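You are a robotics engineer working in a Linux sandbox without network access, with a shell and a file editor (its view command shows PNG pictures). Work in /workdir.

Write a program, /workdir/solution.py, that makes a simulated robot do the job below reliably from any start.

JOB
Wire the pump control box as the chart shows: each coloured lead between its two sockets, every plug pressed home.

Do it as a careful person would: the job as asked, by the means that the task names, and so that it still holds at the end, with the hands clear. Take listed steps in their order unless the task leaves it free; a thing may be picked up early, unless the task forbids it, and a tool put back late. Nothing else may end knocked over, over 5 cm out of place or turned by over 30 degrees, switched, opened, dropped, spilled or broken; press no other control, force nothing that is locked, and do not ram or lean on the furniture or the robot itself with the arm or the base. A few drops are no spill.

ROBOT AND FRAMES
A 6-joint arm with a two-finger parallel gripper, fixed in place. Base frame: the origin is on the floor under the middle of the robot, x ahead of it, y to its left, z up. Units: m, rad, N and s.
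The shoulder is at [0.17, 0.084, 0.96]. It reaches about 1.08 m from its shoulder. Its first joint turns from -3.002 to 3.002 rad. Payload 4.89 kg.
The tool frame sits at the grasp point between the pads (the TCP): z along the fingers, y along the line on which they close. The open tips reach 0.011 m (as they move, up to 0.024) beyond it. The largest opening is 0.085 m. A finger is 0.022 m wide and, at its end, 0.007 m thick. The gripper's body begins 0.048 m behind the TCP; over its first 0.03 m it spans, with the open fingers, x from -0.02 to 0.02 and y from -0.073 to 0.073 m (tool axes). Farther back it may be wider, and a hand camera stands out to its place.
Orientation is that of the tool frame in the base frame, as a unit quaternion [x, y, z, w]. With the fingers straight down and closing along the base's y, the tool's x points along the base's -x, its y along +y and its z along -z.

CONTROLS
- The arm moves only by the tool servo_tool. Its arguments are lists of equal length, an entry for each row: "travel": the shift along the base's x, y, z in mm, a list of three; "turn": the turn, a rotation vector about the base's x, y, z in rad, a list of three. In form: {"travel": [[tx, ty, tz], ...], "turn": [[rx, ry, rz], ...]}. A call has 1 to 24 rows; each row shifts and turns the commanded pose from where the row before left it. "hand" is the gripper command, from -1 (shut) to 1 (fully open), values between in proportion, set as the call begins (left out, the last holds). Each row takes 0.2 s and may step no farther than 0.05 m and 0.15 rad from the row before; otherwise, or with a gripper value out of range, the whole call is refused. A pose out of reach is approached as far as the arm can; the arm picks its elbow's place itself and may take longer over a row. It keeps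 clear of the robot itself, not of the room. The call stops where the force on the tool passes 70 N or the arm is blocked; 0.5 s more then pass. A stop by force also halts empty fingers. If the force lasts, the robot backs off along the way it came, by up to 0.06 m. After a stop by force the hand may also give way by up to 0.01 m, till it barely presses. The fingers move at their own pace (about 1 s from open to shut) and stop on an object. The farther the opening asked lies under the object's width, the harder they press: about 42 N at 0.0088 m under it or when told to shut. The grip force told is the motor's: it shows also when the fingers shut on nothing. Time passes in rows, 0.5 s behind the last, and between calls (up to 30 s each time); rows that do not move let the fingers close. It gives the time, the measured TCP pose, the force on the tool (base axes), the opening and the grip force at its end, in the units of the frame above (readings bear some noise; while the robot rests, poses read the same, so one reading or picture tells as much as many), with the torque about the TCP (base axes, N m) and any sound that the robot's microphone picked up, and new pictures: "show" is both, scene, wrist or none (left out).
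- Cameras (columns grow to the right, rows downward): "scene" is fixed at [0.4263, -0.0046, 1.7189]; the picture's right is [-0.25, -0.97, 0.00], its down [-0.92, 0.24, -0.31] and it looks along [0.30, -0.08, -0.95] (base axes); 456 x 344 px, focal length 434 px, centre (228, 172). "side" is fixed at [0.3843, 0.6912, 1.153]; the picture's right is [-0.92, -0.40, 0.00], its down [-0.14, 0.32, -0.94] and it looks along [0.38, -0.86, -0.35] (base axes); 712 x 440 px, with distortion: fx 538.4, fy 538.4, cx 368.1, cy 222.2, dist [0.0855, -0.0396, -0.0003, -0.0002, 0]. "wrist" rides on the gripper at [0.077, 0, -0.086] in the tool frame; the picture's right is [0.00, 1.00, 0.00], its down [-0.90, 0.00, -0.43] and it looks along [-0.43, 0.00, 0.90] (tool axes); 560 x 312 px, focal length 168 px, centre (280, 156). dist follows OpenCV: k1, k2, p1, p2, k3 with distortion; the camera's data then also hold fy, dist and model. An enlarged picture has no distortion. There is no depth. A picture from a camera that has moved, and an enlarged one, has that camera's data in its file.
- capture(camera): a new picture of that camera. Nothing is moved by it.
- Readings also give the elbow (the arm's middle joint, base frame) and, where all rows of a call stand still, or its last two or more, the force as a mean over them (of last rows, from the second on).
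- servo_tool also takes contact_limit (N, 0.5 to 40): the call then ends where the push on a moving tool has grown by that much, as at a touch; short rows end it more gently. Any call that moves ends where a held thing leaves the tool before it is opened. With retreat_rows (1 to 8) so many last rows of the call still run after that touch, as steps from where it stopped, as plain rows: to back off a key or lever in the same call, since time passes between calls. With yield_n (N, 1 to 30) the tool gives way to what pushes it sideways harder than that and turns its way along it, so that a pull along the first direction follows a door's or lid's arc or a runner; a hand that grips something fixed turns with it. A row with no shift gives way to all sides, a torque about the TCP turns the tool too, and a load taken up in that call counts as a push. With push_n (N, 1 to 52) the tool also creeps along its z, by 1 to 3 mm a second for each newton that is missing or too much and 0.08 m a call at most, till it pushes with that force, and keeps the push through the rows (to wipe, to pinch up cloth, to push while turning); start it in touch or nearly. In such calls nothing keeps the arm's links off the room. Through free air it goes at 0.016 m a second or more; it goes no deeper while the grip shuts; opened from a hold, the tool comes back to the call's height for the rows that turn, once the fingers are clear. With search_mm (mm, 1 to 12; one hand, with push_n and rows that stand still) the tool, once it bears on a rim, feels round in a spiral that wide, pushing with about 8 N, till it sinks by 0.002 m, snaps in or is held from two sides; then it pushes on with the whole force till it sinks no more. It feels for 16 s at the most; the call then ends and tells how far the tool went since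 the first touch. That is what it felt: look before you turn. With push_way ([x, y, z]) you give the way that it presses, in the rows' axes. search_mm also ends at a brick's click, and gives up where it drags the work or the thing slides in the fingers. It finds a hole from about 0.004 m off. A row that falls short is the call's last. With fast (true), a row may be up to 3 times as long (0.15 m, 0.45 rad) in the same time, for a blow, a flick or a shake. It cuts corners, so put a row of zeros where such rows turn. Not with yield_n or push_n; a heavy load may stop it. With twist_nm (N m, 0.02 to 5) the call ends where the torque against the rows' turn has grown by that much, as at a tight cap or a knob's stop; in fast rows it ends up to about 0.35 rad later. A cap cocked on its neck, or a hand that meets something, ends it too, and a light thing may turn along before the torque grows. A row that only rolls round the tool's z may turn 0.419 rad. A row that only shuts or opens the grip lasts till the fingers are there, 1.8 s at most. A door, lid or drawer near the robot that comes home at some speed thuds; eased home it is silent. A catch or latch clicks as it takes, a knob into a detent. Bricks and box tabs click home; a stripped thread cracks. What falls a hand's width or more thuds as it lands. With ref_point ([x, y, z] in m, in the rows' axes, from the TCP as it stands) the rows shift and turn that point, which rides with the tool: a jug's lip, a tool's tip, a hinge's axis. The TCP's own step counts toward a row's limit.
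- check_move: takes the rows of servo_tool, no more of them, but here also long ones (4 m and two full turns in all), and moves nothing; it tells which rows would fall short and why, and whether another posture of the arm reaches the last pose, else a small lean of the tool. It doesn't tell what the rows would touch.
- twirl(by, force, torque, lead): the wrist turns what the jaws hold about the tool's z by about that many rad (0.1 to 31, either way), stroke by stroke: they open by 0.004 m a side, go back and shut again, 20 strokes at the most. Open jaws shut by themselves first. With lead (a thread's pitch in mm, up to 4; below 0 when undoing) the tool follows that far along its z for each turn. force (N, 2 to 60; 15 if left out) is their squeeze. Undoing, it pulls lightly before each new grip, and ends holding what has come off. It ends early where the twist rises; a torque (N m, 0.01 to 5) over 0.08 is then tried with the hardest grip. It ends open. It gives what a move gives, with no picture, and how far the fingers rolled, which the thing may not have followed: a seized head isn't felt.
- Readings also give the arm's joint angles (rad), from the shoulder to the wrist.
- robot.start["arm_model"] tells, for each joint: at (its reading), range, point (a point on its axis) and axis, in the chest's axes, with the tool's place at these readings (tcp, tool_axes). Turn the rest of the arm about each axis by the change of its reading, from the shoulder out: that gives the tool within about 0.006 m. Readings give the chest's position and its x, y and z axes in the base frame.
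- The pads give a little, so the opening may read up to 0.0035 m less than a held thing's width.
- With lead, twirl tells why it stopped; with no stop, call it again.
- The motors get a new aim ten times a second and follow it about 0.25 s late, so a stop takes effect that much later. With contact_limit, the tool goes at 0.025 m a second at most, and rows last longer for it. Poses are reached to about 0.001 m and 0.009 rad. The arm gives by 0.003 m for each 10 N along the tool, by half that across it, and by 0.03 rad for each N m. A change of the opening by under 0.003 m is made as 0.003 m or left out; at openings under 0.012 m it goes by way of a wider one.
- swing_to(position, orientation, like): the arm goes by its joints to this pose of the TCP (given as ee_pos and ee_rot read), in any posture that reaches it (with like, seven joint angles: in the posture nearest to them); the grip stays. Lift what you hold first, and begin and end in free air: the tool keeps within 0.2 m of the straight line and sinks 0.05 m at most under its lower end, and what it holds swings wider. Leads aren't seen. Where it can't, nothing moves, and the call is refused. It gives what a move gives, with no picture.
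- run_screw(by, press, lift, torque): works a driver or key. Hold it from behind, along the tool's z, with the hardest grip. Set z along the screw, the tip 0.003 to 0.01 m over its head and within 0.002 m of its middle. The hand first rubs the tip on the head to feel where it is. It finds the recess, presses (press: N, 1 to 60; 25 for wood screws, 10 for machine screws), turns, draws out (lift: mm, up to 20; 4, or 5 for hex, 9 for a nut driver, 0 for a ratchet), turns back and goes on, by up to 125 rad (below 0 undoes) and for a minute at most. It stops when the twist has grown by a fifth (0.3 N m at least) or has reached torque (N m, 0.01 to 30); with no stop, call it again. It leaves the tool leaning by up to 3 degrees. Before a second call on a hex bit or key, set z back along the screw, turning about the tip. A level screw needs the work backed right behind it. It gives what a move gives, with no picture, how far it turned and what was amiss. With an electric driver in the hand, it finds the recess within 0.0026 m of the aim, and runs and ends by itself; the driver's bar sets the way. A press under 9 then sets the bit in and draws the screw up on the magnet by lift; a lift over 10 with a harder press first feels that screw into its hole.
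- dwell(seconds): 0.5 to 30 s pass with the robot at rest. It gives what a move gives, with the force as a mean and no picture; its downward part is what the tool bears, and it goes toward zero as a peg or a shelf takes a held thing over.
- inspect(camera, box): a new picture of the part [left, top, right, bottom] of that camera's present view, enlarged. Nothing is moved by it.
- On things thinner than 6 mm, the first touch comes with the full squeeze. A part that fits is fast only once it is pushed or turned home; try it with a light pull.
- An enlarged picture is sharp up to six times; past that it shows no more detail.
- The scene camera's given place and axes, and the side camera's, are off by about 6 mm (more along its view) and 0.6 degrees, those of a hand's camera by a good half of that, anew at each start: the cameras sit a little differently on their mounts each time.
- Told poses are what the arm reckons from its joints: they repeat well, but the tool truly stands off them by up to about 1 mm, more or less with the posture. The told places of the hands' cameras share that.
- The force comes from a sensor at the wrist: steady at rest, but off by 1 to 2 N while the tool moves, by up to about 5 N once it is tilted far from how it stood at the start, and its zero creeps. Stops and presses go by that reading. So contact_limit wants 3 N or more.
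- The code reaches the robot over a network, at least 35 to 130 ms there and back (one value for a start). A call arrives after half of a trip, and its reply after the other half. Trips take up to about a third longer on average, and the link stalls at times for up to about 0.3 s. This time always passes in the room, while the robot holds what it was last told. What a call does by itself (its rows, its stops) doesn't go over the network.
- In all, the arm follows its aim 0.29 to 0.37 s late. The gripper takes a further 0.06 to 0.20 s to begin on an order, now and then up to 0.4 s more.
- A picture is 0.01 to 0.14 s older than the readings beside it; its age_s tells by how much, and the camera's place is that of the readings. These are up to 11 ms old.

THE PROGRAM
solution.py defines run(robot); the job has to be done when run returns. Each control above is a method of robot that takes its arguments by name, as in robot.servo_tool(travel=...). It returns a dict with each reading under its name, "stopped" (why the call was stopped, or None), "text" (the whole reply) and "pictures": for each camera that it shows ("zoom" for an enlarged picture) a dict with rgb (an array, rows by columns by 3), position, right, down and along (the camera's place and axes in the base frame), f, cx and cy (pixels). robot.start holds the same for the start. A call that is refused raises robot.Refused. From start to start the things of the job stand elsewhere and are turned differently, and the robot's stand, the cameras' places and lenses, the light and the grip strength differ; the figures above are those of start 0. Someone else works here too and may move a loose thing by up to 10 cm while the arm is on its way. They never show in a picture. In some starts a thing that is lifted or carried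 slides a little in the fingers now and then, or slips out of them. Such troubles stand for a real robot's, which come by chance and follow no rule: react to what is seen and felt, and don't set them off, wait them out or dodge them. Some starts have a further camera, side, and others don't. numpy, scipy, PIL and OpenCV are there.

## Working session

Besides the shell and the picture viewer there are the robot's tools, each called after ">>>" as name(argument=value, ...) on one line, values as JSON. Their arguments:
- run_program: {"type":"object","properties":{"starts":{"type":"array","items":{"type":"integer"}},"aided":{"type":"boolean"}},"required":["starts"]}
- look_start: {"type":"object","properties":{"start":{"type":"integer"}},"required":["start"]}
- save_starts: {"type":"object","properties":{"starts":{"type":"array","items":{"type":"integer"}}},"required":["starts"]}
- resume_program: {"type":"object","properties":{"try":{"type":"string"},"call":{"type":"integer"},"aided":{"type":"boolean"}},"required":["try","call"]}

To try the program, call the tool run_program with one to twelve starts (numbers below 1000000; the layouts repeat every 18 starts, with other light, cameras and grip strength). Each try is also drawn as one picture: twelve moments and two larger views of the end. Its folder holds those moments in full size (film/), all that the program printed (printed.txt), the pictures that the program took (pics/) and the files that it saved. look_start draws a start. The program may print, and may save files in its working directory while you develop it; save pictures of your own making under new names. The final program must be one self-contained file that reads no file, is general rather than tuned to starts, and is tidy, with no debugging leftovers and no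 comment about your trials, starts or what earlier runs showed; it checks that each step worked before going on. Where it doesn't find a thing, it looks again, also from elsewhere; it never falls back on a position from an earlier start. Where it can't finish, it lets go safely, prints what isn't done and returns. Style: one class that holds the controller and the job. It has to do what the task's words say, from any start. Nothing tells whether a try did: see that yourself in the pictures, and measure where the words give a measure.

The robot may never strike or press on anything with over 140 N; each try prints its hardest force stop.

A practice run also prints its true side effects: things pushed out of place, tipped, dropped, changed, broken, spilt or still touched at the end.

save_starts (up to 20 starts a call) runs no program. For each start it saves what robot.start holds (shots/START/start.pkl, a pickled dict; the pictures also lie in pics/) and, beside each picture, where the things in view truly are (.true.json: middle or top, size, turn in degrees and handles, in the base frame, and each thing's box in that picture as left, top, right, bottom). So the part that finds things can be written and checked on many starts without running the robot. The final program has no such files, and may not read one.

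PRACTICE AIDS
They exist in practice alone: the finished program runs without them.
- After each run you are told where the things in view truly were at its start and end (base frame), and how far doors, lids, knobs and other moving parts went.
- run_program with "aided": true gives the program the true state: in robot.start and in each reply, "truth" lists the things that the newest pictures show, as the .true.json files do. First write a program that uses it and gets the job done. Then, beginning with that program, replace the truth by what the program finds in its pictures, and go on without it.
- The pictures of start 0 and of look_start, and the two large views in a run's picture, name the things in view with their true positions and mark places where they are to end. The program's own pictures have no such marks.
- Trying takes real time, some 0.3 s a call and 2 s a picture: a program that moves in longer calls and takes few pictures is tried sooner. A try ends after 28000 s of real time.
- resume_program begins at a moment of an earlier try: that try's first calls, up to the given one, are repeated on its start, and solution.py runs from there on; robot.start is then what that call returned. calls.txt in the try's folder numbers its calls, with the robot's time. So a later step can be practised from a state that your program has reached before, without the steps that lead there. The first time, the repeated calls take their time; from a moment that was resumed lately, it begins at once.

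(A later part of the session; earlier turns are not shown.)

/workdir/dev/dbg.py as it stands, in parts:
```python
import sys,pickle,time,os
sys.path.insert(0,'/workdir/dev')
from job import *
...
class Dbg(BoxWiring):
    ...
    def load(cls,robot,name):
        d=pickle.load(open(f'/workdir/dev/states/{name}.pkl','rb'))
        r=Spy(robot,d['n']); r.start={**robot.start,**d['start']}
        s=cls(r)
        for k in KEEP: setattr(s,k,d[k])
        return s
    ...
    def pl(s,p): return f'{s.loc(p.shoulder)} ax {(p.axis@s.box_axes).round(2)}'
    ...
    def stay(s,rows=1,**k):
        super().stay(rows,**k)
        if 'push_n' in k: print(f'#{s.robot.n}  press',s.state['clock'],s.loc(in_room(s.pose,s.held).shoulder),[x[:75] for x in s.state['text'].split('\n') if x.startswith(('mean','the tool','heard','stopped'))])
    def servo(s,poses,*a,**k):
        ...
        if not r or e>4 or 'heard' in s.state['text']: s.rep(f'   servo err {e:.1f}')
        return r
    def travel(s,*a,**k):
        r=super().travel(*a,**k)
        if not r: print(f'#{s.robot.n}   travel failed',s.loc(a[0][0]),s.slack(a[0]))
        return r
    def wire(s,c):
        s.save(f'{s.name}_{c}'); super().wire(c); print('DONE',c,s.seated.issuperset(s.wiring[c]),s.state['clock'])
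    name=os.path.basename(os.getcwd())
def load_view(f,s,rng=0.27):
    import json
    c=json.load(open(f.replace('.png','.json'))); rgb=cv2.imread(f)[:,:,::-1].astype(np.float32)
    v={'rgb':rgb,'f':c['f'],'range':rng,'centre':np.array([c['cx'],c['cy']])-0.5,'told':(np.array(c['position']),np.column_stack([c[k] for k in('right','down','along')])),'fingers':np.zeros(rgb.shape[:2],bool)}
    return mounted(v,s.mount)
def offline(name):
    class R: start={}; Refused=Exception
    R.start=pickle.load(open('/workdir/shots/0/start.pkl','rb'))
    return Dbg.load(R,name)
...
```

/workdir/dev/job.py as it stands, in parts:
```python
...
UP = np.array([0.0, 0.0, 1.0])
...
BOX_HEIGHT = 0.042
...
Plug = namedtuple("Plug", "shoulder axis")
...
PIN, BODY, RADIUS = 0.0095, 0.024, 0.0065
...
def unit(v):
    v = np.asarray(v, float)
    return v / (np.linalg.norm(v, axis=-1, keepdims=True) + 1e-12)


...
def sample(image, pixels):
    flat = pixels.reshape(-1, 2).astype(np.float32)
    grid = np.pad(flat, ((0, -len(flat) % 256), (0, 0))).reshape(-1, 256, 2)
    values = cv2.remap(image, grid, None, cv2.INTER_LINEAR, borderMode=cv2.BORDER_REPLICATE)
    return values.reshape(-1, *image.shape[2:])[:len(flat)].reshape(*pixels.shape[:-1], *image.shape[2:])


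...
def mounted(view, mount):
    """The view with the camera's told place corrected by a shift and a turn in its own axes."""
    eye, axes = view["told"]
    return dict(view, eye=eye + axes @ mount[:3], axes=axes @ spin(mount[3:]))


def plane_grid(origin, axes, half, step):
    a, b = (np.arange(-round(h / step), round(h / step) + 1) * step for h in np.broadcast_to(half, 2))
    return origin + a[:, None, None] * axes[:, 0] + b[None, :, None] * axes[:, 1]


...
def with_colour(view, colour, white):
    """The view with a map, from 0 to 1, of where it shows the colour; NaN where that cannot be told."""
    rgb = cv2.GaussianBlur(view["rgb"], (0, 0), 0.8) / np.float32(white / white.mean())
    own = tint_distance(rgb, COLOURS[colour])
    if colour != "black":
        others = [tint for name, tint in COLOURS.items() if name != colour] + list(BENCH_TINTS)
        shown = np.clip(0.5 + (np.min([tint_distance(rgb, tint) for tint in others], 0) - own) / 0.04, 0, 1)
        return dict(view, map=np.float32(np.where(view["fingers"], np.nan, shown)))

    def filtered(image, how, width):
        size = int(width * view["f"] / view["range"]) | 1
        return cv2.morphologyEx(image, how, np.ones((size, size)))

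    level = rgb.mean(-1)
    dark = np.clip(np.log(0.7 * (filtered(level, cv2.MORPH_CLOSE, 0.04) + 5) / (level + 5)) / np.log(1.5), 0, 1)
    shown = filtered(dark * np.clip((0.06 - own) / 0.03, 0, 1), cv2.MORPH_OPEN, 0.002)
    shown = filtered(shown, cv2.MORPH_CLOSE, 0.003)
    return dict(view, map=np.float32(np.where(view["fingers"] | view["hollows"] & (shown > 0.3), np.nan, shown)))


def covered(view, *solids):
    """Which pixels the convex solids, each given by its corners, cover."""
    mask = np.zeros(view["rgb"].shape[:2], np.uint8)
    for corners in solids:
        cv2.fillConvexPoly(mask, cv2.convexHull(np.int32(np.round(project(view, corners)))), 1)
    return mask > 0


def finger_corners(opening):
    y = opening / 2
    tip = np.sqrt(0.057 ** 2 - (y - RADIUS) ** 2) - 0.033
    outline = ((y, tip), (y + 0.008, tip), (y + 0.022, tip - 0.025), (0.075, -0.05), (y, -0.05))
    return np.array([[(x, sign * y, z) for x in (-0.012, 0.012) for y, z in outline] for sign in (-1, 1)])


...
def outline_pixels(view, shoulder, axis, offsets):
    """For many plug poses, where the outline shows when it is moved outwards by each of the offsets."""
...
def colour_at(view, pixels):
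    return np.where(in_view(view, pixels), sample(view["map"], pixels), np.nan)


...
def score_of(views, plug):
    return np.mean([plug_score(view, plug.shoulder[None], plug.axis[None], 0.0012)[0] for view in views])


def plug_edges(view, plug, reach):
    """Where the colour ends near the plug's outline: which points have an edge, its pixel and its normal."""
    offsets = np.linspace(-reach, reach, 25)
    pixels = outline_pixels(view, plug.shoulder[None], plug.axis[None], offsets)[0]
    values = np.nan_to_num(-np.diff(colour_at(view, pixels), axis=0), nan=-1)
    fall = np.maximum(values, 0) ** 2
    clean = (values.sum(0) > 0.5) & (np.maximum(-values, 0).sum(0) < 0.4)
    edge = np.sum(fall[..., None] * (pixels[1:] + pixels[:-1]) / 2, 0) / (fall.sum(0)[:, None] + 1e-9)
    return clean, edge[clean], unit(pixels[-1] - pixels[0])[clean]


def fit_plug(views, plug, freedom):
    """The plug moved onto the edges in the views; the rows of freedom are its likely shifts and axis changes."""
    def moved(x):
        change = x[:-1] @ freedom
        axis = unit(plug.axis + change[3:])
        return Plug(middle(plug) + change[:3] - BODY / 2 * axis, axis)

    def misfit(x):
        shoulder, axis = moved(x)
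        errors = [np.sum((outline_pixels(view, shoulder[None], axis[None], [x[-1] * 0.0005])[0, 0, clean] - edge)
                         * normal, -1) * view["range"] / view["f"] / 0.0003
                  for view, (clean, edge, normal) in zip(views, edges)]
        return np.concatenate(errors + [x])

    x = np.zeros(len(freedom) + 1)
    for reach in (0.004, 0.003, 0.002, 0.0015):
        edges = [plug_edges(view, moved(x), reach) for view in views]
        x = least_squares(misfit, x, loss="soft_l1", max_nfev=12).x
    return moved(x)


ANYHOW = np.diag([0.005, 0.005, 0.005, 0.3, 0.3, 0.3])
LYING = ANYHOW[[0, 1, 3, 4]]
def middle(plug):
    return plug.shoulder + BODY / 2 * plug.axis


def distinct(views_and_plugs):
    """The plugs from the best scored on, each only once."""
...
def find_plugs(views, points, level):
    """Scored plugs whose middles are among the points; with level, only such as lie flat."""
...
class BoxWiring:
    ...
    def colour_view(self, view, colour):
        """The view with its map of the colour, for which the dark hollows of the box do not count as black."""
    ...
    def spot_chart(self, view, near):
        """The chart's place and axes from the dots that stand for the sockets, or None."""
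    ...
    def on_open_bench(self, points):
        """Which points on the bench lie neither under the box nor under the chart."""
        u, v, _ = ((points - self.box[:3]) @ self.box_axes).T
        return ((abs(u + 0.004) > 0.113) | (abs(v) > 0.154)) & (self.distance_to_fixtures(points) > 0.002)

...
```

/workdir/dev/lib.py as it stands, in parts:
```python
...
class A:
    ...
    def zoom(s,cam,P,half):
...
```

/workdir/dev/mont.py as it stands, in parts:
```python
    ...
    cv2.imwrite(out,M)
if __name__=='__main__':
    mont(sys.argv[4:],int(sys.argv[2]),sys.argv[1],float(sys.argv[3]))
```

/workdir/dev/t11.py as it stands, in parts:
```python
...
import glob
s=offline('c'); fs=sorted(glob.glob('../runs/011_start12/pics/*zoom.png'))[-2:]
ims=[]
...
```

>>> run_program(starts=[12])

```text
start 12: the program ran to its end; ended at 483 s after 229 calls; force stops 0; side effects: none; picture: runs/012_start12/film.png
truly, at the start (base frame, m): brown lead middle [0.812, 0.338, 0.743]; brown plug middle [0.814, 0.274, 0.746], turned -18.0 degrees; brown plug middle [0.774, 0.287, 0.746], turned -18.0 degrees; red lead middle [0.702, 0.346, 0.743]; red plug middle [0.713, 0.284, 0.746], turned -9.0 degrees; red plug middle [0.672, 0.29, 0.746], turned -9.0 degrees; blue lead middle [0.537, 0.205, 0.743]; blue plug middle [0.526, 0.14, 0.746], turned -28.0 degrees; blue plug middle [0.49, 0.159, 0.746], turned -27.0 degrees; green lead middle [0.473, 0.392, 0.742]; green plug middle [0.545, 0.33, 0.746], turned 36.0 degrees; green plug middle [0.511, 0.305, 0.746], turned 36.0 degrees; black lead middle [0.776, -0.278, 0.743]; black plug middle [0.772, -0.214, 0.746], turned 23.0 degrees; black plug middle [0.733, -0.23, 0.746], turned 23.0 degrees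; orange lead middle [0.684, -0.229, 0.743]
truly, at the end (base frame, m): brown lead middle [0.727, 0.119, 0.854]; brown plug middle [0.723, 0.092, 0.794], turned -143.0 degrees; brown plug middle [0.721, 0.146, 0.794], turned -159.0 degrees; red lead middle [0.725, 0.03, 0.854]; red plug middle [0.723, 0.006, 0.794], turned -157.0 degrees; red plug middle [0.722, 0.054, 0.794], turned -158.0 degrees; blue lead middle [0.658, 0.11, 0.855]; blue plug middle [0.643, 0.076, 0.794], turned -150.0 degrees; blue plug middle [0.665, 0.146, 0.794], turned -157.0 degrees; green lead middle [0.564, -0.006, 0.819]; green plug middle [0.594, -0.089, 0.795], turned -72.0 degrees; green plug middle [0.608, 0.138, 0.796], turned -167.0 degrees; black lead middle [0.776, -0.278, 0.743]; black plug middle [0.772, -0.214, 0.746], turned 23.0 degrees; black plug middle [0.733, -0.23, 0.746], turned 23.0 degrees; orange lead middle [0.68, 0.018, 0.835]
first touch: [-0.0011, 0.0003, -0.0091]', 'heard: snap', 'stopped in row 1: it sank and bears again, or is held from two sides; the c']
DONE blue True 301.2
SAVED 012_start12_purple call 155
#159 look purple [-162.6 -247.5  -35.5] ['1.00 [-169.5 -230.2  -30.7] ax [-0.41 -0.8  -0.43]', '1.00 [-133.4 -254.4  -35.5] ax [-0.59 -0.81  0.  ]']
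  plan ('[-133.4 -254.4  -35.5] ax [-0.59 -0.81  0.  ]', 35, -36, 'motor MAIN', -75) 0.5
#164  take True 0.0119
#167  hang [-10.9   5.7 -68.7]
#170  press 340.6 [ -25.7 -116.     0.8] ['mean force: [-0.43, -0.47, 8.22]', 'the tool went since the first touch: [0.0009, 0.0016, -0.0088]', 'heard: snap', 'stopped in row 1: it sank and bears again, or is held from two sides; the c']
#172   travel failed [-150.7  -73.7  154.9] -1
#173   travel failed [-170.3 -163.9  136.9] -1
#174 look purple [ -68.  -114.    21.5] []
#181 survey {'orange': [], 'green': ['0.99', '0.99', '0.53'], 'purple': [], 'black': ['0.50', '0.48', '0.44']}
  plan None 0.0
DONE purple False 354.8
SAVED 012_start12_green call 181
#185 look green [-148.2  283.7  -35.5] ['1.00 [-152.7  265.5  -35.5] ax [-0.6  0.8  0. ]', '1.00 [-119.1  290.5  -35.5] ax [-0.6  0.8  0. ]']
  plan ('[-152.7  265.5  -35.5] ax [-0.6  0.8  0. ]', 35, 37, 'mains E', 0) 1.0
#191  take True 0.0119
#195  hang None
#197  press 402.0 [-61.1 116.2  -0. ] ['mean force: [-0.59, 2.72, 8.1]', 'the tool went since the first touch: [-0.0019, -0.002, -0.0091]', 'heard: snap', 'stopped in row 1: it sank and bears again, or is held from two sides; the c']
#203 look green [-148.7  283.4  -35.5] []
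#210 survey {'orange': [], 'green': ['0.97', '0.53'], 'purple': [], 'black': ['0.51', '0.46', '0.39']}
#214 look green [-38.4 216.7 -35.5] ['1.00 [-48.  229.8 -35.9] ax [ 0.45 -0.74  0.5 ]']
  plan ('[-48.  229.8 -35.9] ax [ 0.45 -0.74  0.5 ]', 35, -101, 'motor E', 0) 0.1
#220  take True 0.0133
#224  press 464.7 [ -70.4 -114.3    3.7] ['mean force: [0.56, 2.39, 7.83]', 'the tool went since the first touch: [-0.005, 0.0056, -0.0061]', 'stopped in row 1: it sank and bears again, or is held from two sides; the c']
#227  press 480.0 [ -69.7 -115.6   -1.6] ['mean force: [-0.51, 2.82, 8.12]', 'the tool went since the first touch: [-0.0033, 0.0025, -0.0098]', 'heard: snap', 'stopped in row 1: it sank and bears again, or is held from two sides; the c']
#229    servo err 5.4 t=482.5 at=[-125.1 -108.4   42.5] F=[15.5, 15.7, -1.7] T=[-0.11, -0.02, -0.08] open=0.0245 stop=None []
DONE green True 482.5
306.1037290096283
```

```bash
cd /workdir; sed -i "s/if x.startswith(('mean','the tool','heard','stopped'))\]/if x.startswith(('the tool','heard'))]/; s/\[x\[:75\] for x/[x.replace('the tool went since the first touch','went') for x/" dev/dbg.py; sed -E "s/'mean force[^']*', //; s/, 'stopped in row 1: it sank[^']*'//; s/the tool went since the first touch/went/" runs/012_start12/printed.txt | head -62 | cut -c1-220
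```

```text
#19 survey {'brown': ['0.98', '0.97', '0.50'], 'red': ['0.89', '0.87'], 'orange': ['0.93', '0.89', '0.51'], 'green': ['0.99', '0.98', '0.56'], 'blue': ['0.97', '0.96', '0.40'], 'purple': ['0.99', '0.98', '0.55'], 'black'
SAVED 012_start12_black call 19
#23 look black [-242.3 -516.4  -35.5] ['0.47 [-256.  -594.8  -61.3] ax [-0.49  0.28  0.83]']
  plan None 0.1
DONE black False 37.8
SAVED 012_start12_red call 23
#27 look red [ 14.6 258.9 -35.5] ['1.00 [ -0.9 248.9 -35.5] ax [0.14 0.99 0.  ]', '1.00 [ 40.4 242.6 -35.5] ax [0.14 0.99 0.  ]']
  plan ('[ 40.4 242.6 -35.5] ax [0.14 0.99 0.  ]', 35, -8, 'overload IN', 0) 0.6
#33  take True 0.0119
#36  hang [ 22.   20.4 -22.4]
#39  press 75.7 [ 53.2 -23.2  -0.1] ['went: [-0.0015, -0.0001, -0.0082]', 'heard: snap']
#45 look red [68.  22.  21.5] ['0.98 [55.2 26.5  9.6] ax [-0.01 -0.12  0.99]']
  plan ('[55.2 26.5  9.6] ax [-0.01 -0.12  0.99]', 35, 3, 'switch OUT', 0) 0.1
#50  take True 0.0119
#54  press 111.8 [51.8 25.   4.2] ['went: [-0.0021, 0.0002, -0.0036]']
#55    servo err 5.0 t=112.8 at=[53.  23.9  9.1] F=[0.3, 1.8, -0.3] T=[-0.18, 0.0, -0.13] open=0.0119 stop=None []
#57  press 119.2 [53.3 24.7 -0.9] ['went: [-0.0013, -0.0003, -0.0086]', 'heard: snap']
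DONE red True 121.7
SAVED 012_start12_brown call 59
#63 look brown [116.1 253.6 -35.5] ['0.95 [ 99.3 246.3 -35.5] ax [0.3  0.95 0.  ]', '0.94 [139.1 233.6 -35.5] ax [0.3  0.95 0.  ]']
  plan ('[ 99.3 246.3 -35.5] ax [0.3  0.95 0.  ]', 45, -17, 'mains L', 0) 0.1
#68  take True 0.0119
#71  hang [  4.4 -21.6 -25.7]
#74  press 153.8 [ 51.5 116.4   0.3] ['went: [-0.0007, 0.0005, -0.0085]', 'heard: snap']
#80 look brown [54.  64.  21.5] ['0.99 [58.1 60.  10.3] ax [-0.02  0.18  0.98]']
  plan ('[58.1 60.  10.3] ax [-0.02  0.18  0.98]', 35, -11, 'switch IN', 0) 0.1
#85  take True 0.0133
#89  press 177.7 [53.4 62.6  0.6] ['went: [-0.0007, 0.0005, -0.0085]', 'heard: snap']
DONE brown True 180.0
SAVED 012_start12_orange call 91
#95 look orange [  10.  -194.1  -35.5] ['1.00 [  -4.5 -181.4  -35.5] ax [-0.03 -1.    0.  ]', '0.99 [  37.4 -182.3  -35.5] ax [-0.03 -1.    0.  ]']
  plan ('[  -4.5 -181.4  -35.5] ax [-0.03 -1.    0.  ]', 35, -2, 'capacitor C', 0) 0.5
#100  take True 0.0119
#103  hang None
#105  press 212.6 [-26.2 -45.6   1.3] ['went: [-0.0008, 0.0001, -0.0083]', 'heard: snap']
#111 look orange [   9.1 -193.7  -35.5] []
#118 survey {'orange': [], 'green': ['0.99', '0.99', '0.51'], 'blue': ['0.97', '0.95', '0.57'], 'purple': ['0.99', '0.99', '0.48'], 'black': ['0.51', '0.50', '0.46']}
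  plan None 0.0
DONE orange False 228.7
SAVED 012_start12_blue call 118
#120   travel failed [-203.1   94.6  118.1] -1
#121 look blue [-156.6  117.2  -35.5] ['1.00 [-186.   118.3  -35.5] ax [0.45 0.89 0.  ]', '1.00 [-150.5   99.3  -35.5] ax [0.47 0.89 0.  ]']
  plan ('[-186.   118.3  -35.5] ax [0.45 0.89 0.  ]', 45, -27, 'mains N', 0) 0.4
#127  take True 0.0119
#130  hang [ -0.5 -25.  -28.7]
#133  press 266.2 [ -4.7 116.4   0. ] ['went: [-0.0016, 0.0003, -0.0084]', 'heard: snap']
#137   travel failed [-112.3    2.1  136.9] -1
#138 look blue [-10.   52.   21.5] ['1.00 [ 4.  51.1  6.9] ax [ 0.92 -0.13  0.37]', '1.00 [  0.4 115.2  -5.1] ax [ 0.92 -0.13  0.36]']
  plan ('[ 4.  51.1  6.9] ax [ 0.92 -0.13  0.37]', 35, 22, 'capacitor A', 0) 0.1
#140  take False 0.0248
#144 look blue [15.1 49.6 11.3] ['1.00 [ 4.6 52.9  9.1] ax [0.01 0.26 0.97]']
  plan ('[ 4.6 52.9  9.1] ax [0.01 0.26 0.97]', 35, 3, 'capacitor A', 0) 0.1
#149  take True 0.0129
#153  press 298.7 [-25.6  46.3  -0.4] ['went: [-0.0011, 0.0003, -0.0091]', 'heard: snap']
DONE blue True 301.2
SAVED 012_start12_purple call 155
#159 look purple [-162.6 -247.5  -35.5] ['1.00 [-169.5 -230.2  -30.7] ax [-0.41 -0.8  -0.43]', '1.00 [-133.4 -254.4  -35.5] ax [-0.59 -0.81  0.  ]']
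  plan ('[-133.4 -254.4  -35.5] ax [-0.59 -0.81  0.  ]', 35, -36, 'motor MAIN', -75) 0.5
#164  take True 0.0119
#167  hang [-10.9   5.7 -68.7]
#170  press 340.6 [ -25.7 -116.     0.8] ['went: [0.0009, 0.0016, -0.0088]', 'heard: snap']
#172   travel failed [-150.7  -73.7  154.9] -1
```

View /workdir/runs/012_start12/film.png

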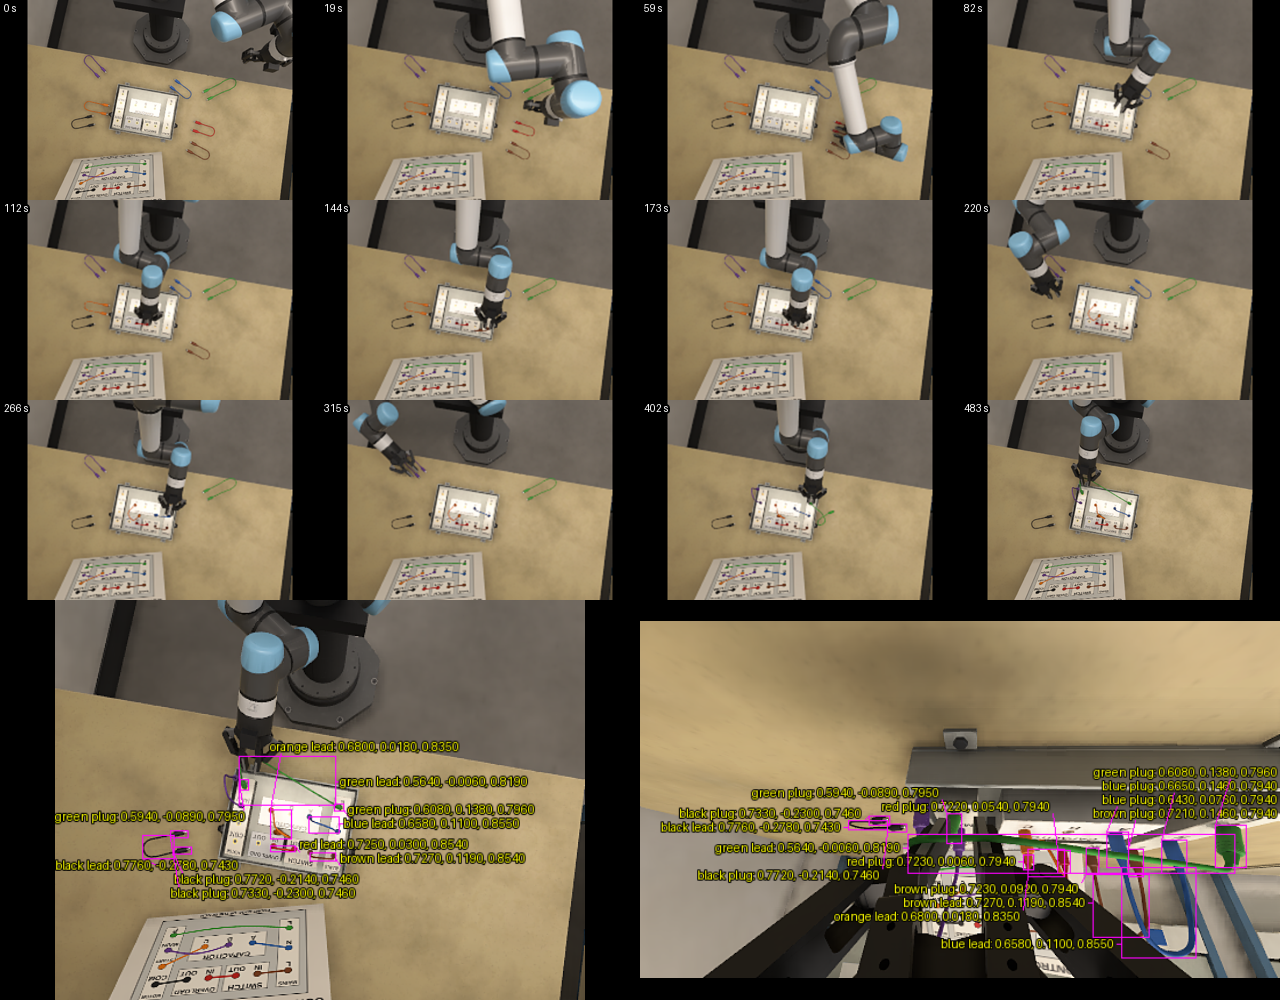

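```bash
cd /workdir; cat > dev/pk.py <<'EOF'
# pk.py run cols scale call numbers...  -> montage of the inspect pictures of these calls
import sys,glob,os
sys.path.insert(0,'/workdir/dev')
import cv2,numpy as np
def table(run):
    run=glob.glob(f'/workdir/runs/{run}*')[0]
    calls=[int(l.split()[0]) for l in open(run+'/calls.txt') if l.split() and l.split()[-1]=='inspect']
    fs=sorted(glob.glob(run+'/pics/*zoom.png'),key=lambda f:int(os.path.basename(f).split('_')[0]))
    return dict(zip(calls[::-1],fs[::-1]))
if __name__=='__main__':
    T=table(sys.argv[1]); cols=int(sys.argv[2]); sc=float(sys.argv[3]); want=[]
    for a in sys.argv[4:]:
        lo,hi=(a.split('-')*2)[:2]; want+=[k for k in sorted(T) if int(lo)<=k<=int(hi)]
    ims=[]
    for k in want:
        im=cv2.resize(cv2.imread(T[k])[::-1,::-1],(int(560*sc),int(312*sc)),interpolation=cv2.INTER_AREA); cv2.putText(im,str(k),(3,16),0,0.6,(0,255,255),2); ims.append(im)
    ims+=[ims[0]*0]*(-len(ims)%cols)
    cv2.imwrite('/workdir/dev/m1.png',np.vstack([np.hstack(ims[i:i+cols]) for i in range(0,len(ims),cols)]))
EOF
python3 dev/pk.py 012 3 0.9 103 136-139 167 173-174 195 206-210 212-219 | head; head -1 runs/012_start12/printed.txt | cut -c200-
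```

```text
98', '0.55'], 'black': ['0.51', '0.50', '0.46']}
```

View /workdir/dev/m1.png

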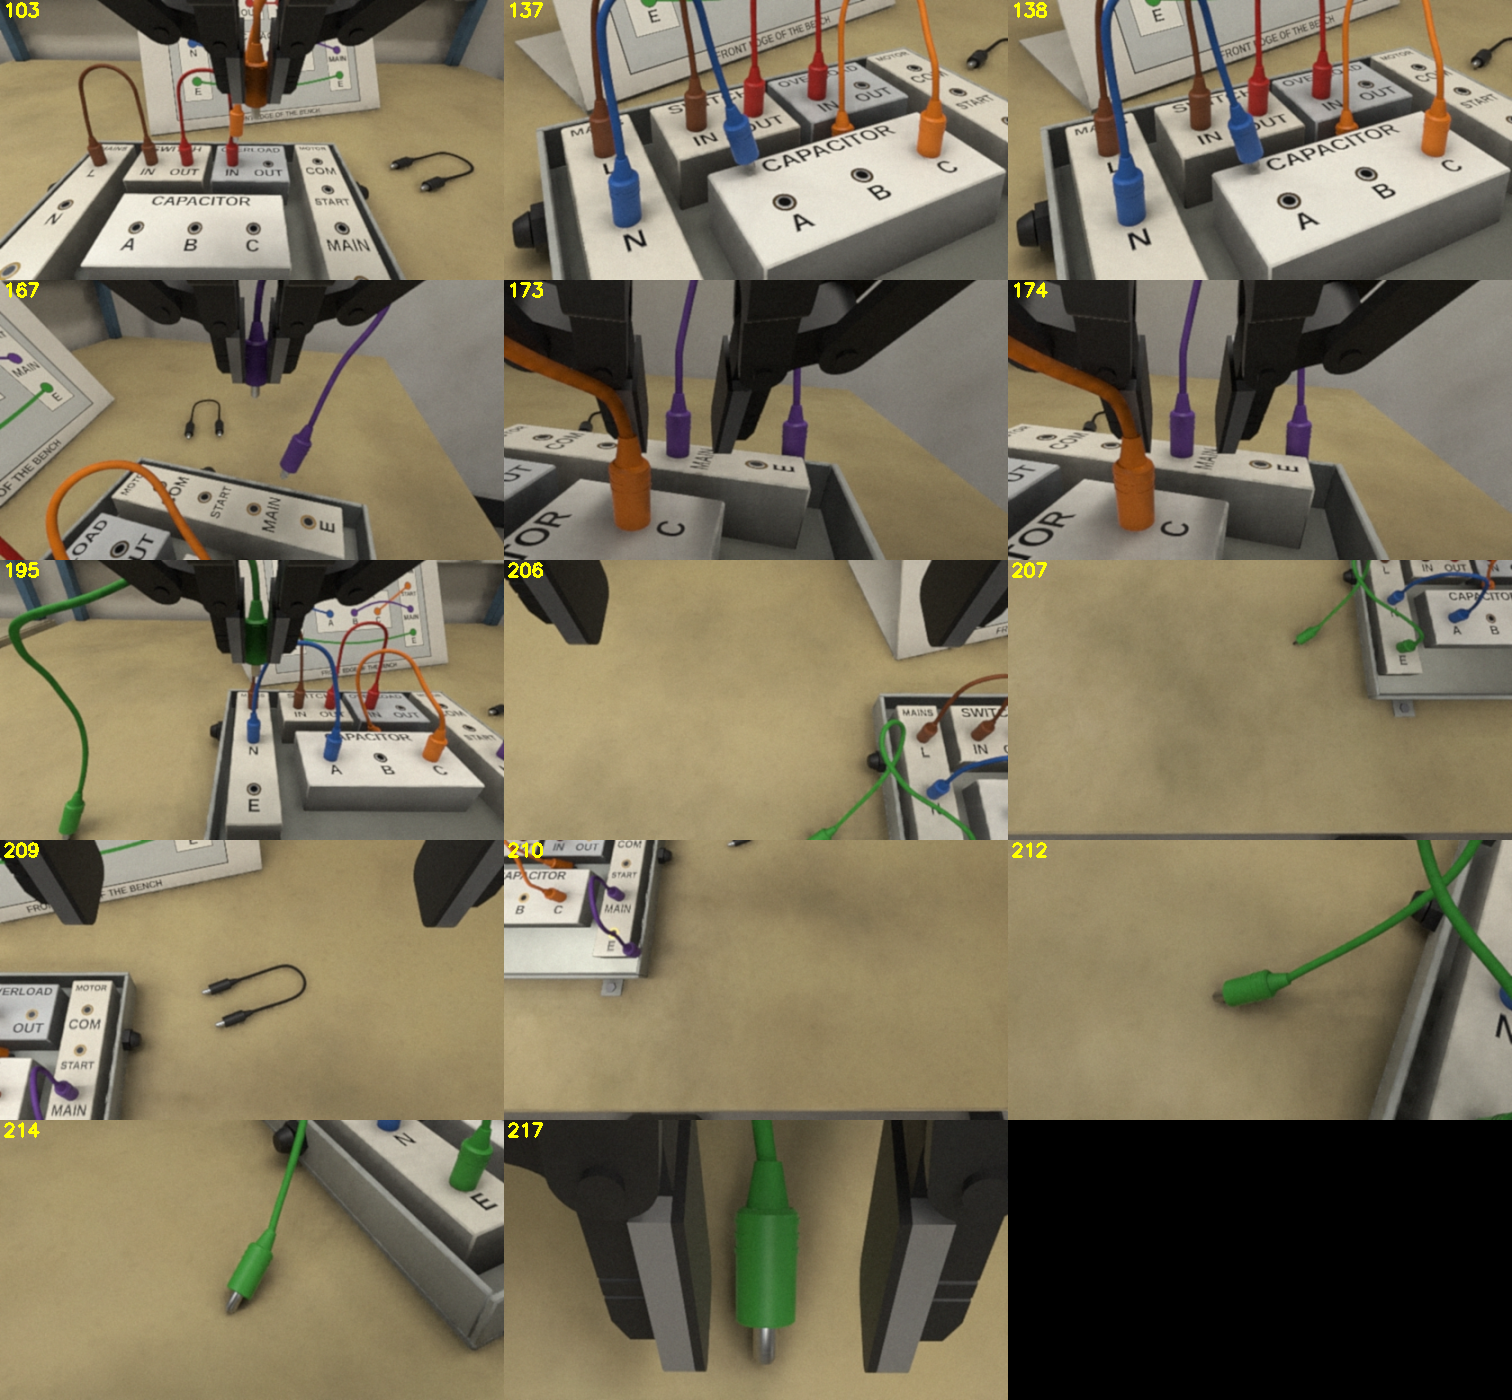

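```bash
cd /workdir/dev; python3 - <<'EOF'
s=open('job.py').read()
a=s.index('def plug_edges'); b=s.index('def fit_plug')
s=s[:a]+'''def plug_edges(view, plug, reach):
    """The sharp edges near the plug's outline: which points have one, its pixel and its normal."""
    offsets = np.arange(-reach - 0.0008, reach + 0.0009, 0.0002)
    pixels = outline_pixels(view, plug.shoulder[None], plug.axis[None], offsets)[0]
    shown, rgb = colour_at(view, pixels), np.sqrt(sample(view["smooth"], pixels))
    border = np.nan_to_num(shown[:-8] * (1 - 0.85 * shown[8:]))
    weight = np.linalg.norm(rgb[5:-3] - rgb[3:-5], axis=-1) ** 3 * border
    places = np.arange(len(weight))[:, None]
    best = weight.argmax(0)
    weight = weight * (abs(places - best) <= 4)
    clean = (weight.max(0) > 0.005) & (best > 0) & (best < len(weight) - 1) & np.isfinite(shown).all(0)
    edge = np.sum(weight[..., None] * pixels[4:-4], 0) / (weight.sum(0)[:, None] + 1e-9)
    return clean, edge[clean], unit(pixels[-1] - pixels[0])[clean]


'''+s[b:]
a=s.index('def fit_plug'); b=s.index('ANYHOW =')
s=s[:a]+'''def fit_plug(views, plug, freedom):
    """The plug moved onto the edges in the views; the rows of freedom are its likely shifts and axis changes."""
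    def moved(x):
        change = x @ freedom
        axis = unit(plug.axis + change[3:])
        return Plug(middle(plug) + change[:3] - BODY / 2 * axis, axis)

    def misfit(x):
        shoulder, axis = moved(x)
        errors = [np.sum((outline_pixels(view, shoulder[None], axis[None], [0])[0, 0, clean] - edge) * normal, -1)
                  * view["range"] / view["f"] / 0.0002 for view, (clean, edge, normal) in zip(views, edges)]
        return np.concatenate(errors + [x])

    x = np.zeros(len(freedom))
    for reach in (0.004, 0.003, 0.002, 0.0014):
        edges = [plug_edges(view, moved(x), reach) for view in views]
        x = least_squares(misfit, x, loss="soft_l1" if reach > 0.002 else "cauchy", max_nfev=12).x
    return moved(x)


'''+s[b:]
s=s.replace('return dict(view, map=np.float32(np.where(view["fingers"], np.nan, shown)))','return dict(view, smooth=rgb, map=np.float32(np.where(view["fingers"], np.nan, shown)))')
s=s.replace('''    shown = filtered(dark * np.clip((0.06 - own) / 0.03, 0, 1), cv2.MORPH_OPEN, 0.002)
    shown = filtered(shown, cv2.MORPH_CLOSE, 0.003)
    return dict(view, map=np.float32(np.where(view["fingers"] | view["hollows"] & (shown > 0.3), np.nan, shown)))''','''    shown = filtered(dark * np.clip((0.11 - own) / 0.05, 0, 1), cv2.MORPH_CLOSE, 0.0025)
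    unsure = view["fingers"] | view["hollows"] & (shown > 0.3)
    return dict(view, smooth=rgb, map=np.float32(np.where(unsure, np.nan, shown)))''')
s=s.replace("np.log(0.7 * (filtered","np.log(0.75 * (filtered")
open('job.py','w').write(s)
s=open('dbg.py').read()
s=s.replace('''    name=os.path.basename(os.getcwd())
''','''    name=os.path.basename(os.getcwd())
    def picture(s,*a):
        v=super().picture(*a)
        d={k:v[k] for k in v if k not in('rgb','fingers')}; d['pose']=s.pose; d['opening']=s.state['opening']; d['held']=s.held
        pickle.dump(d,open(f'v{s.robot.n}.pkl','wb')); return v
''')
s+='''
def getview(run,k,s):
    import pk
    f=pk.table(run)[k]; d=os.path.dirname(f)+f'/../v{k}.pkl'
    v=load_view(f,s)
    if os.path.exists(d):
        v.update(pickle.load(open(d,'rb'))); p,R=v['pose']; v['fingers']=covered(v,*(p+finger_corners(v['opening'])@R.T))
    return v
'''
open('dbg.py','w').write(s)
EOF
cat > t12.py <<'EOF'
from dbg import *
s=offline('012_start12_black')
res=[];ims=[]
for c,ks in (('red',(25,27,30)),('brown',(61,63,66)),('orange',(93,95,98)),('purple',(157,159,162)),('green',(183,185,188))):
    import pk; T=pk.table('012'); ks=[min(T,key=lambda k:abs(k-j)) for j in ks]
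    views=[getview('012',k,s) for k in ks]; views[2]['range']=0.17; views=[s.colour_view(v,c) for v in views]
    for _,p in s.loose[c][:2]:
        q=fit_plug(views[:2],p,ANYHOW); l=fit_plug(views[:2],p,LYING)
        one=[fit_plug([v],l,ANYHOW*[3,3,3,1,1,1]) for v in views]
        print(c,s.pl(q),s.pl(l),'single depth err',[round((o.shoulder-l.shoulder)@unit(l.shoulder-v['eye'])*1000,1) for o,v in zip(one,views)],round(score_of(views[2:],l),2))
        for v in views:
            if score_of([v],l)<0.85: continue
            cl,e,n=plug_edges(v,l,0.0014); r=np.full(len(cl),np.nan)
            r[cl]=np.sum((e-outline_pixels(v,l.shoulder[None],l.axis[None],[0])[0,0,cl])*n,-1)*((middle(l)-v['eye'])@v['axes'][:,2])/v['f']*1000; res.append(r)
r=np.array(res); r=np.vstack([r[:,:15],r[:,15:]])
np.set_printoptions(precision=2); print(np.nanmedian(r,0)); print(np.nanstd(r,0)); print(np.isfinite(r).mean(0))
EOF
python3 t12.py
cat > t9.py <<'EOF'
from job import *
import pickle,glob,json,re,time
W={0:[177,162,148],17:[217,198,177],1:[225,203,180],12:[180,172,157],13:[176,180,178],15:[155,154,145],3:[194,176,156],4:[249,230,205],5:[201,186,171],7:[184,176,163],8:[168,157,142],9:[188,169,147]}
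class R: start=pickle.load(open('../shots/0/start.pkl','rb'))
for f in sorted(glob.glob('../runs/00[89]*/data2.pkl')):
    D=pickle.load(open(f,'rb')); b=BoxWiring(R); b.mount=D['mount']; b.box=D['box']
    n=int(re.search(r'start(\d+)',f).group(1)); t0=time.time(); b.white=np.float32(W[n])
    b.chart=b.spot_chart(mounted(D['chart'],b.mount),b.box[:3]-0.27*b.front+0.08*UP)
    T=json.load(open(f'../shots/{n}/pics/000_scene.true.json'))['things']
    grid = plane_grid(b.box[:3] + (RADIUS - BOX_HEIGHT) * UP, b.box_axes, (0.36, 0.6), 0.002).reshape(-1, 3)
    grid = grid[b.on_open_bench(grid)]
    out=f'{n}: '
    for c in ['black','brown']:
        res=[]
        for v in D['over']:
            v=mounted(v,b.mount); v['range']=0.45; p,Rr=v['tool']; v['fingers']=covered(v,*(p+finger_corners(0.085)@Rr.T)); v=b.colour_view(v,c)
            res+=find_plugs([v],grid,True)
        res=distinct(res)
        out+=f' {c}['
        for s,p in res[:3]:
            tt=[t for t in T if t['name']==c+' plug']
            t=min(tt,key=lambda t:np.linalg.norm(t['centre']-p[0])); d=(p[0]+p[1]*0.0115-t['centre'])
            out+=f'{s:.2f}/{np.linalg.norm(d[:2])*1000:.0f}/{(np.degrees(np.arctan2(p[1][1],p[1][0]))-t["yaw"])%180-90:.0f} '
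        out+=']'
    print(out,round(time.time()-t0,1))
EOF
python3 t9.py
```

```text
red [  0.  248.6 -37.6] ax [0.11 0.99 0.06] [ -1.1 248.9 -35.5] ax [0.15 0.99 0.  ] single depth err [np.float64(10.0), np.float64(7.2), np.float64(48.8)] 0.49
red [ 42.  242.4 -37.9] ax [0.1  0.99 0.07] [ 40.2 242.8 -35.5] ax [0.15 0.99 0.  ] single depth err [np.float64(11.5), np.float64(8.6), np.float64(3.3)] 0.99
brown [ 99.9 246.1 -37.2] ax [0.29 0.96 0.03] [ 99.2 246.3 -35.5] ax [0.3  0.95 0.  ] single depth err [np.float64(5.2), np.float64(8.5), np.float64(4.9)] 0.99
brown [139.8 233.3 -37. ] ax [0.29 0.96 0.04] [139.  233.5 -35.5] ax [0.31 0.95 0.  ] single depth err [np.float64(5.0), np.float64(-14.9), np.float64(-1.1)] 0.47
orange [  -4.  -181.3  -36.6] ax [-0.04 -1.    0.03] [  -4.7 -181.5  -35.5] ax [-0.02 -1.    0.  ] single depth err [np.float64(6.2), np.float64(1.7), np.float64(3.1)] 0.81
orange [  38.5 -182.3  -37.2] ax [-0.06 -1.    0.05] [  37.  -182.5  -35.5] ax [-0.02 -1.    0.  ] single depth err [np.float64(8.9), np.float64(2.0), np.float64(4.5)] 0.35
purple [-167.2 -230.2  -36.3] ax [-0.6  -0.8   0.05] [-167.4 -230.1  -35.5] ax [-0.59 -0.81  0.  ] single depth err [np.float64(8.0), np.float64(1.6), np.float64(-1.1)] 0.3
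purple [-133.1 -254.6  -36.4] ax [-0.6  -0.8   0.05] [-133.3 -254.5  -35.5] ax [-0.59 -0.81  0.  ] single depth err [np.float64(8.2), np.float64(5.4), np.float64(2.4)] 1.0
green [-152.7  265.6  -36.6] ax [-0.6   0.79  0.07] [-152.7  265.6  -35.5] ax [-0.6  0.8  0. ] single depth err [np.float64(8.7), np.float64(4.6), np.float64(2.8)] 1.0
green [-118.7  290.6  -36.5] ax [-0.61  0.79  0.05] [-119.   290.4  -35.5] ax [-0.6  0.8  0. ] single depth err [np.float64(6.7), np.float64(5.9), np.float64(0.3)] 0.22
[-0.27 -0.23 -0.21 -0.22 -0.06 -0.08 -0.14 -0.02 -0.05 -0.01 -0.15 -0.18 -0.07  0.02  0.01]
[0.34 0.4  0.34 0.34 0.29 0.35 0.3  0.36 0.29 0.29 0.33 0.3  0.26 0.21 0.39]
[1.   1.   1.   1.   0.98 1.   0.98 1.   1.   0.98 1.   1.   1.   1.   1.  ]
0:  black[0.84/1/-1 0.82/1/-1 0.51/466/7 ] brown[0.99/1/1 0.99/1/1 0.57/14/-16 ] 2.0
17:  black[0.86/2/-0 0.83/3/-1 0.52/10/-1 ] brown[0.98/3/1 0.96/3/0 0.53/14/2 ] 1.9
1:  black[0.87/1/-1 0.81/1/-2 0.49/449/2 ] brown[0.96/1/0 0.94/0/1 0.56/14/19 ] 2.0
12:  black[0.85/1/-0 0.83/1/-1 0.52/16/-19 ] brown[0.97/0/0 0.96/1/1 0.58/13/18 ] 2.3
13:  black[0.77/1/-0 0.71/1/-0 0.56/484/-30 ] brown[0.95/2/2 0.95/2/1 0.41/17/3 ] 2.4
15:  black[0.86/2/1 0.78/2/-1 0.53/424/-22 ] brown[0.99/1/0 0.98/2/1 0.50/13/1 ] 2.6
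3:  black[0.77/1/-0 0.76/2/1 0.57/480/-29 ] brown[0.98/1/1 0.90/1/-0 0.57/14/15 ] 2.6
4:  black[0.82/1/-0 0.79/2/4 0.56/417/31 ] brown[0.98/2/0 0.95/2/1 0.56/15/-16 ] 2.3
5:  black[0.82/4/-2 0.75/3/1 0.45/585/0 ] brown[0.99/1/1 0.97/1/1 0.44/15/2 ] 2.0
7:  black[0.83/2/-1 0.80/2/-1 0.52/445/-15 ] brown[0.98/1/1 0.97/0/-0 0.48/13/2 ] 1.4
8:  black[0.70/1/-1 0.52/1/-2 0.46/438/-29 ] brown[0.97/0/1 0.97/1/2 0.44/15/1 ] 2.0
9:  black[0.78/1/-1 0.74/1/-1 0.52/14/-22 ] brown[0.97/1/1 0.94/1/1 0.41/18/2 ] 1.8
```

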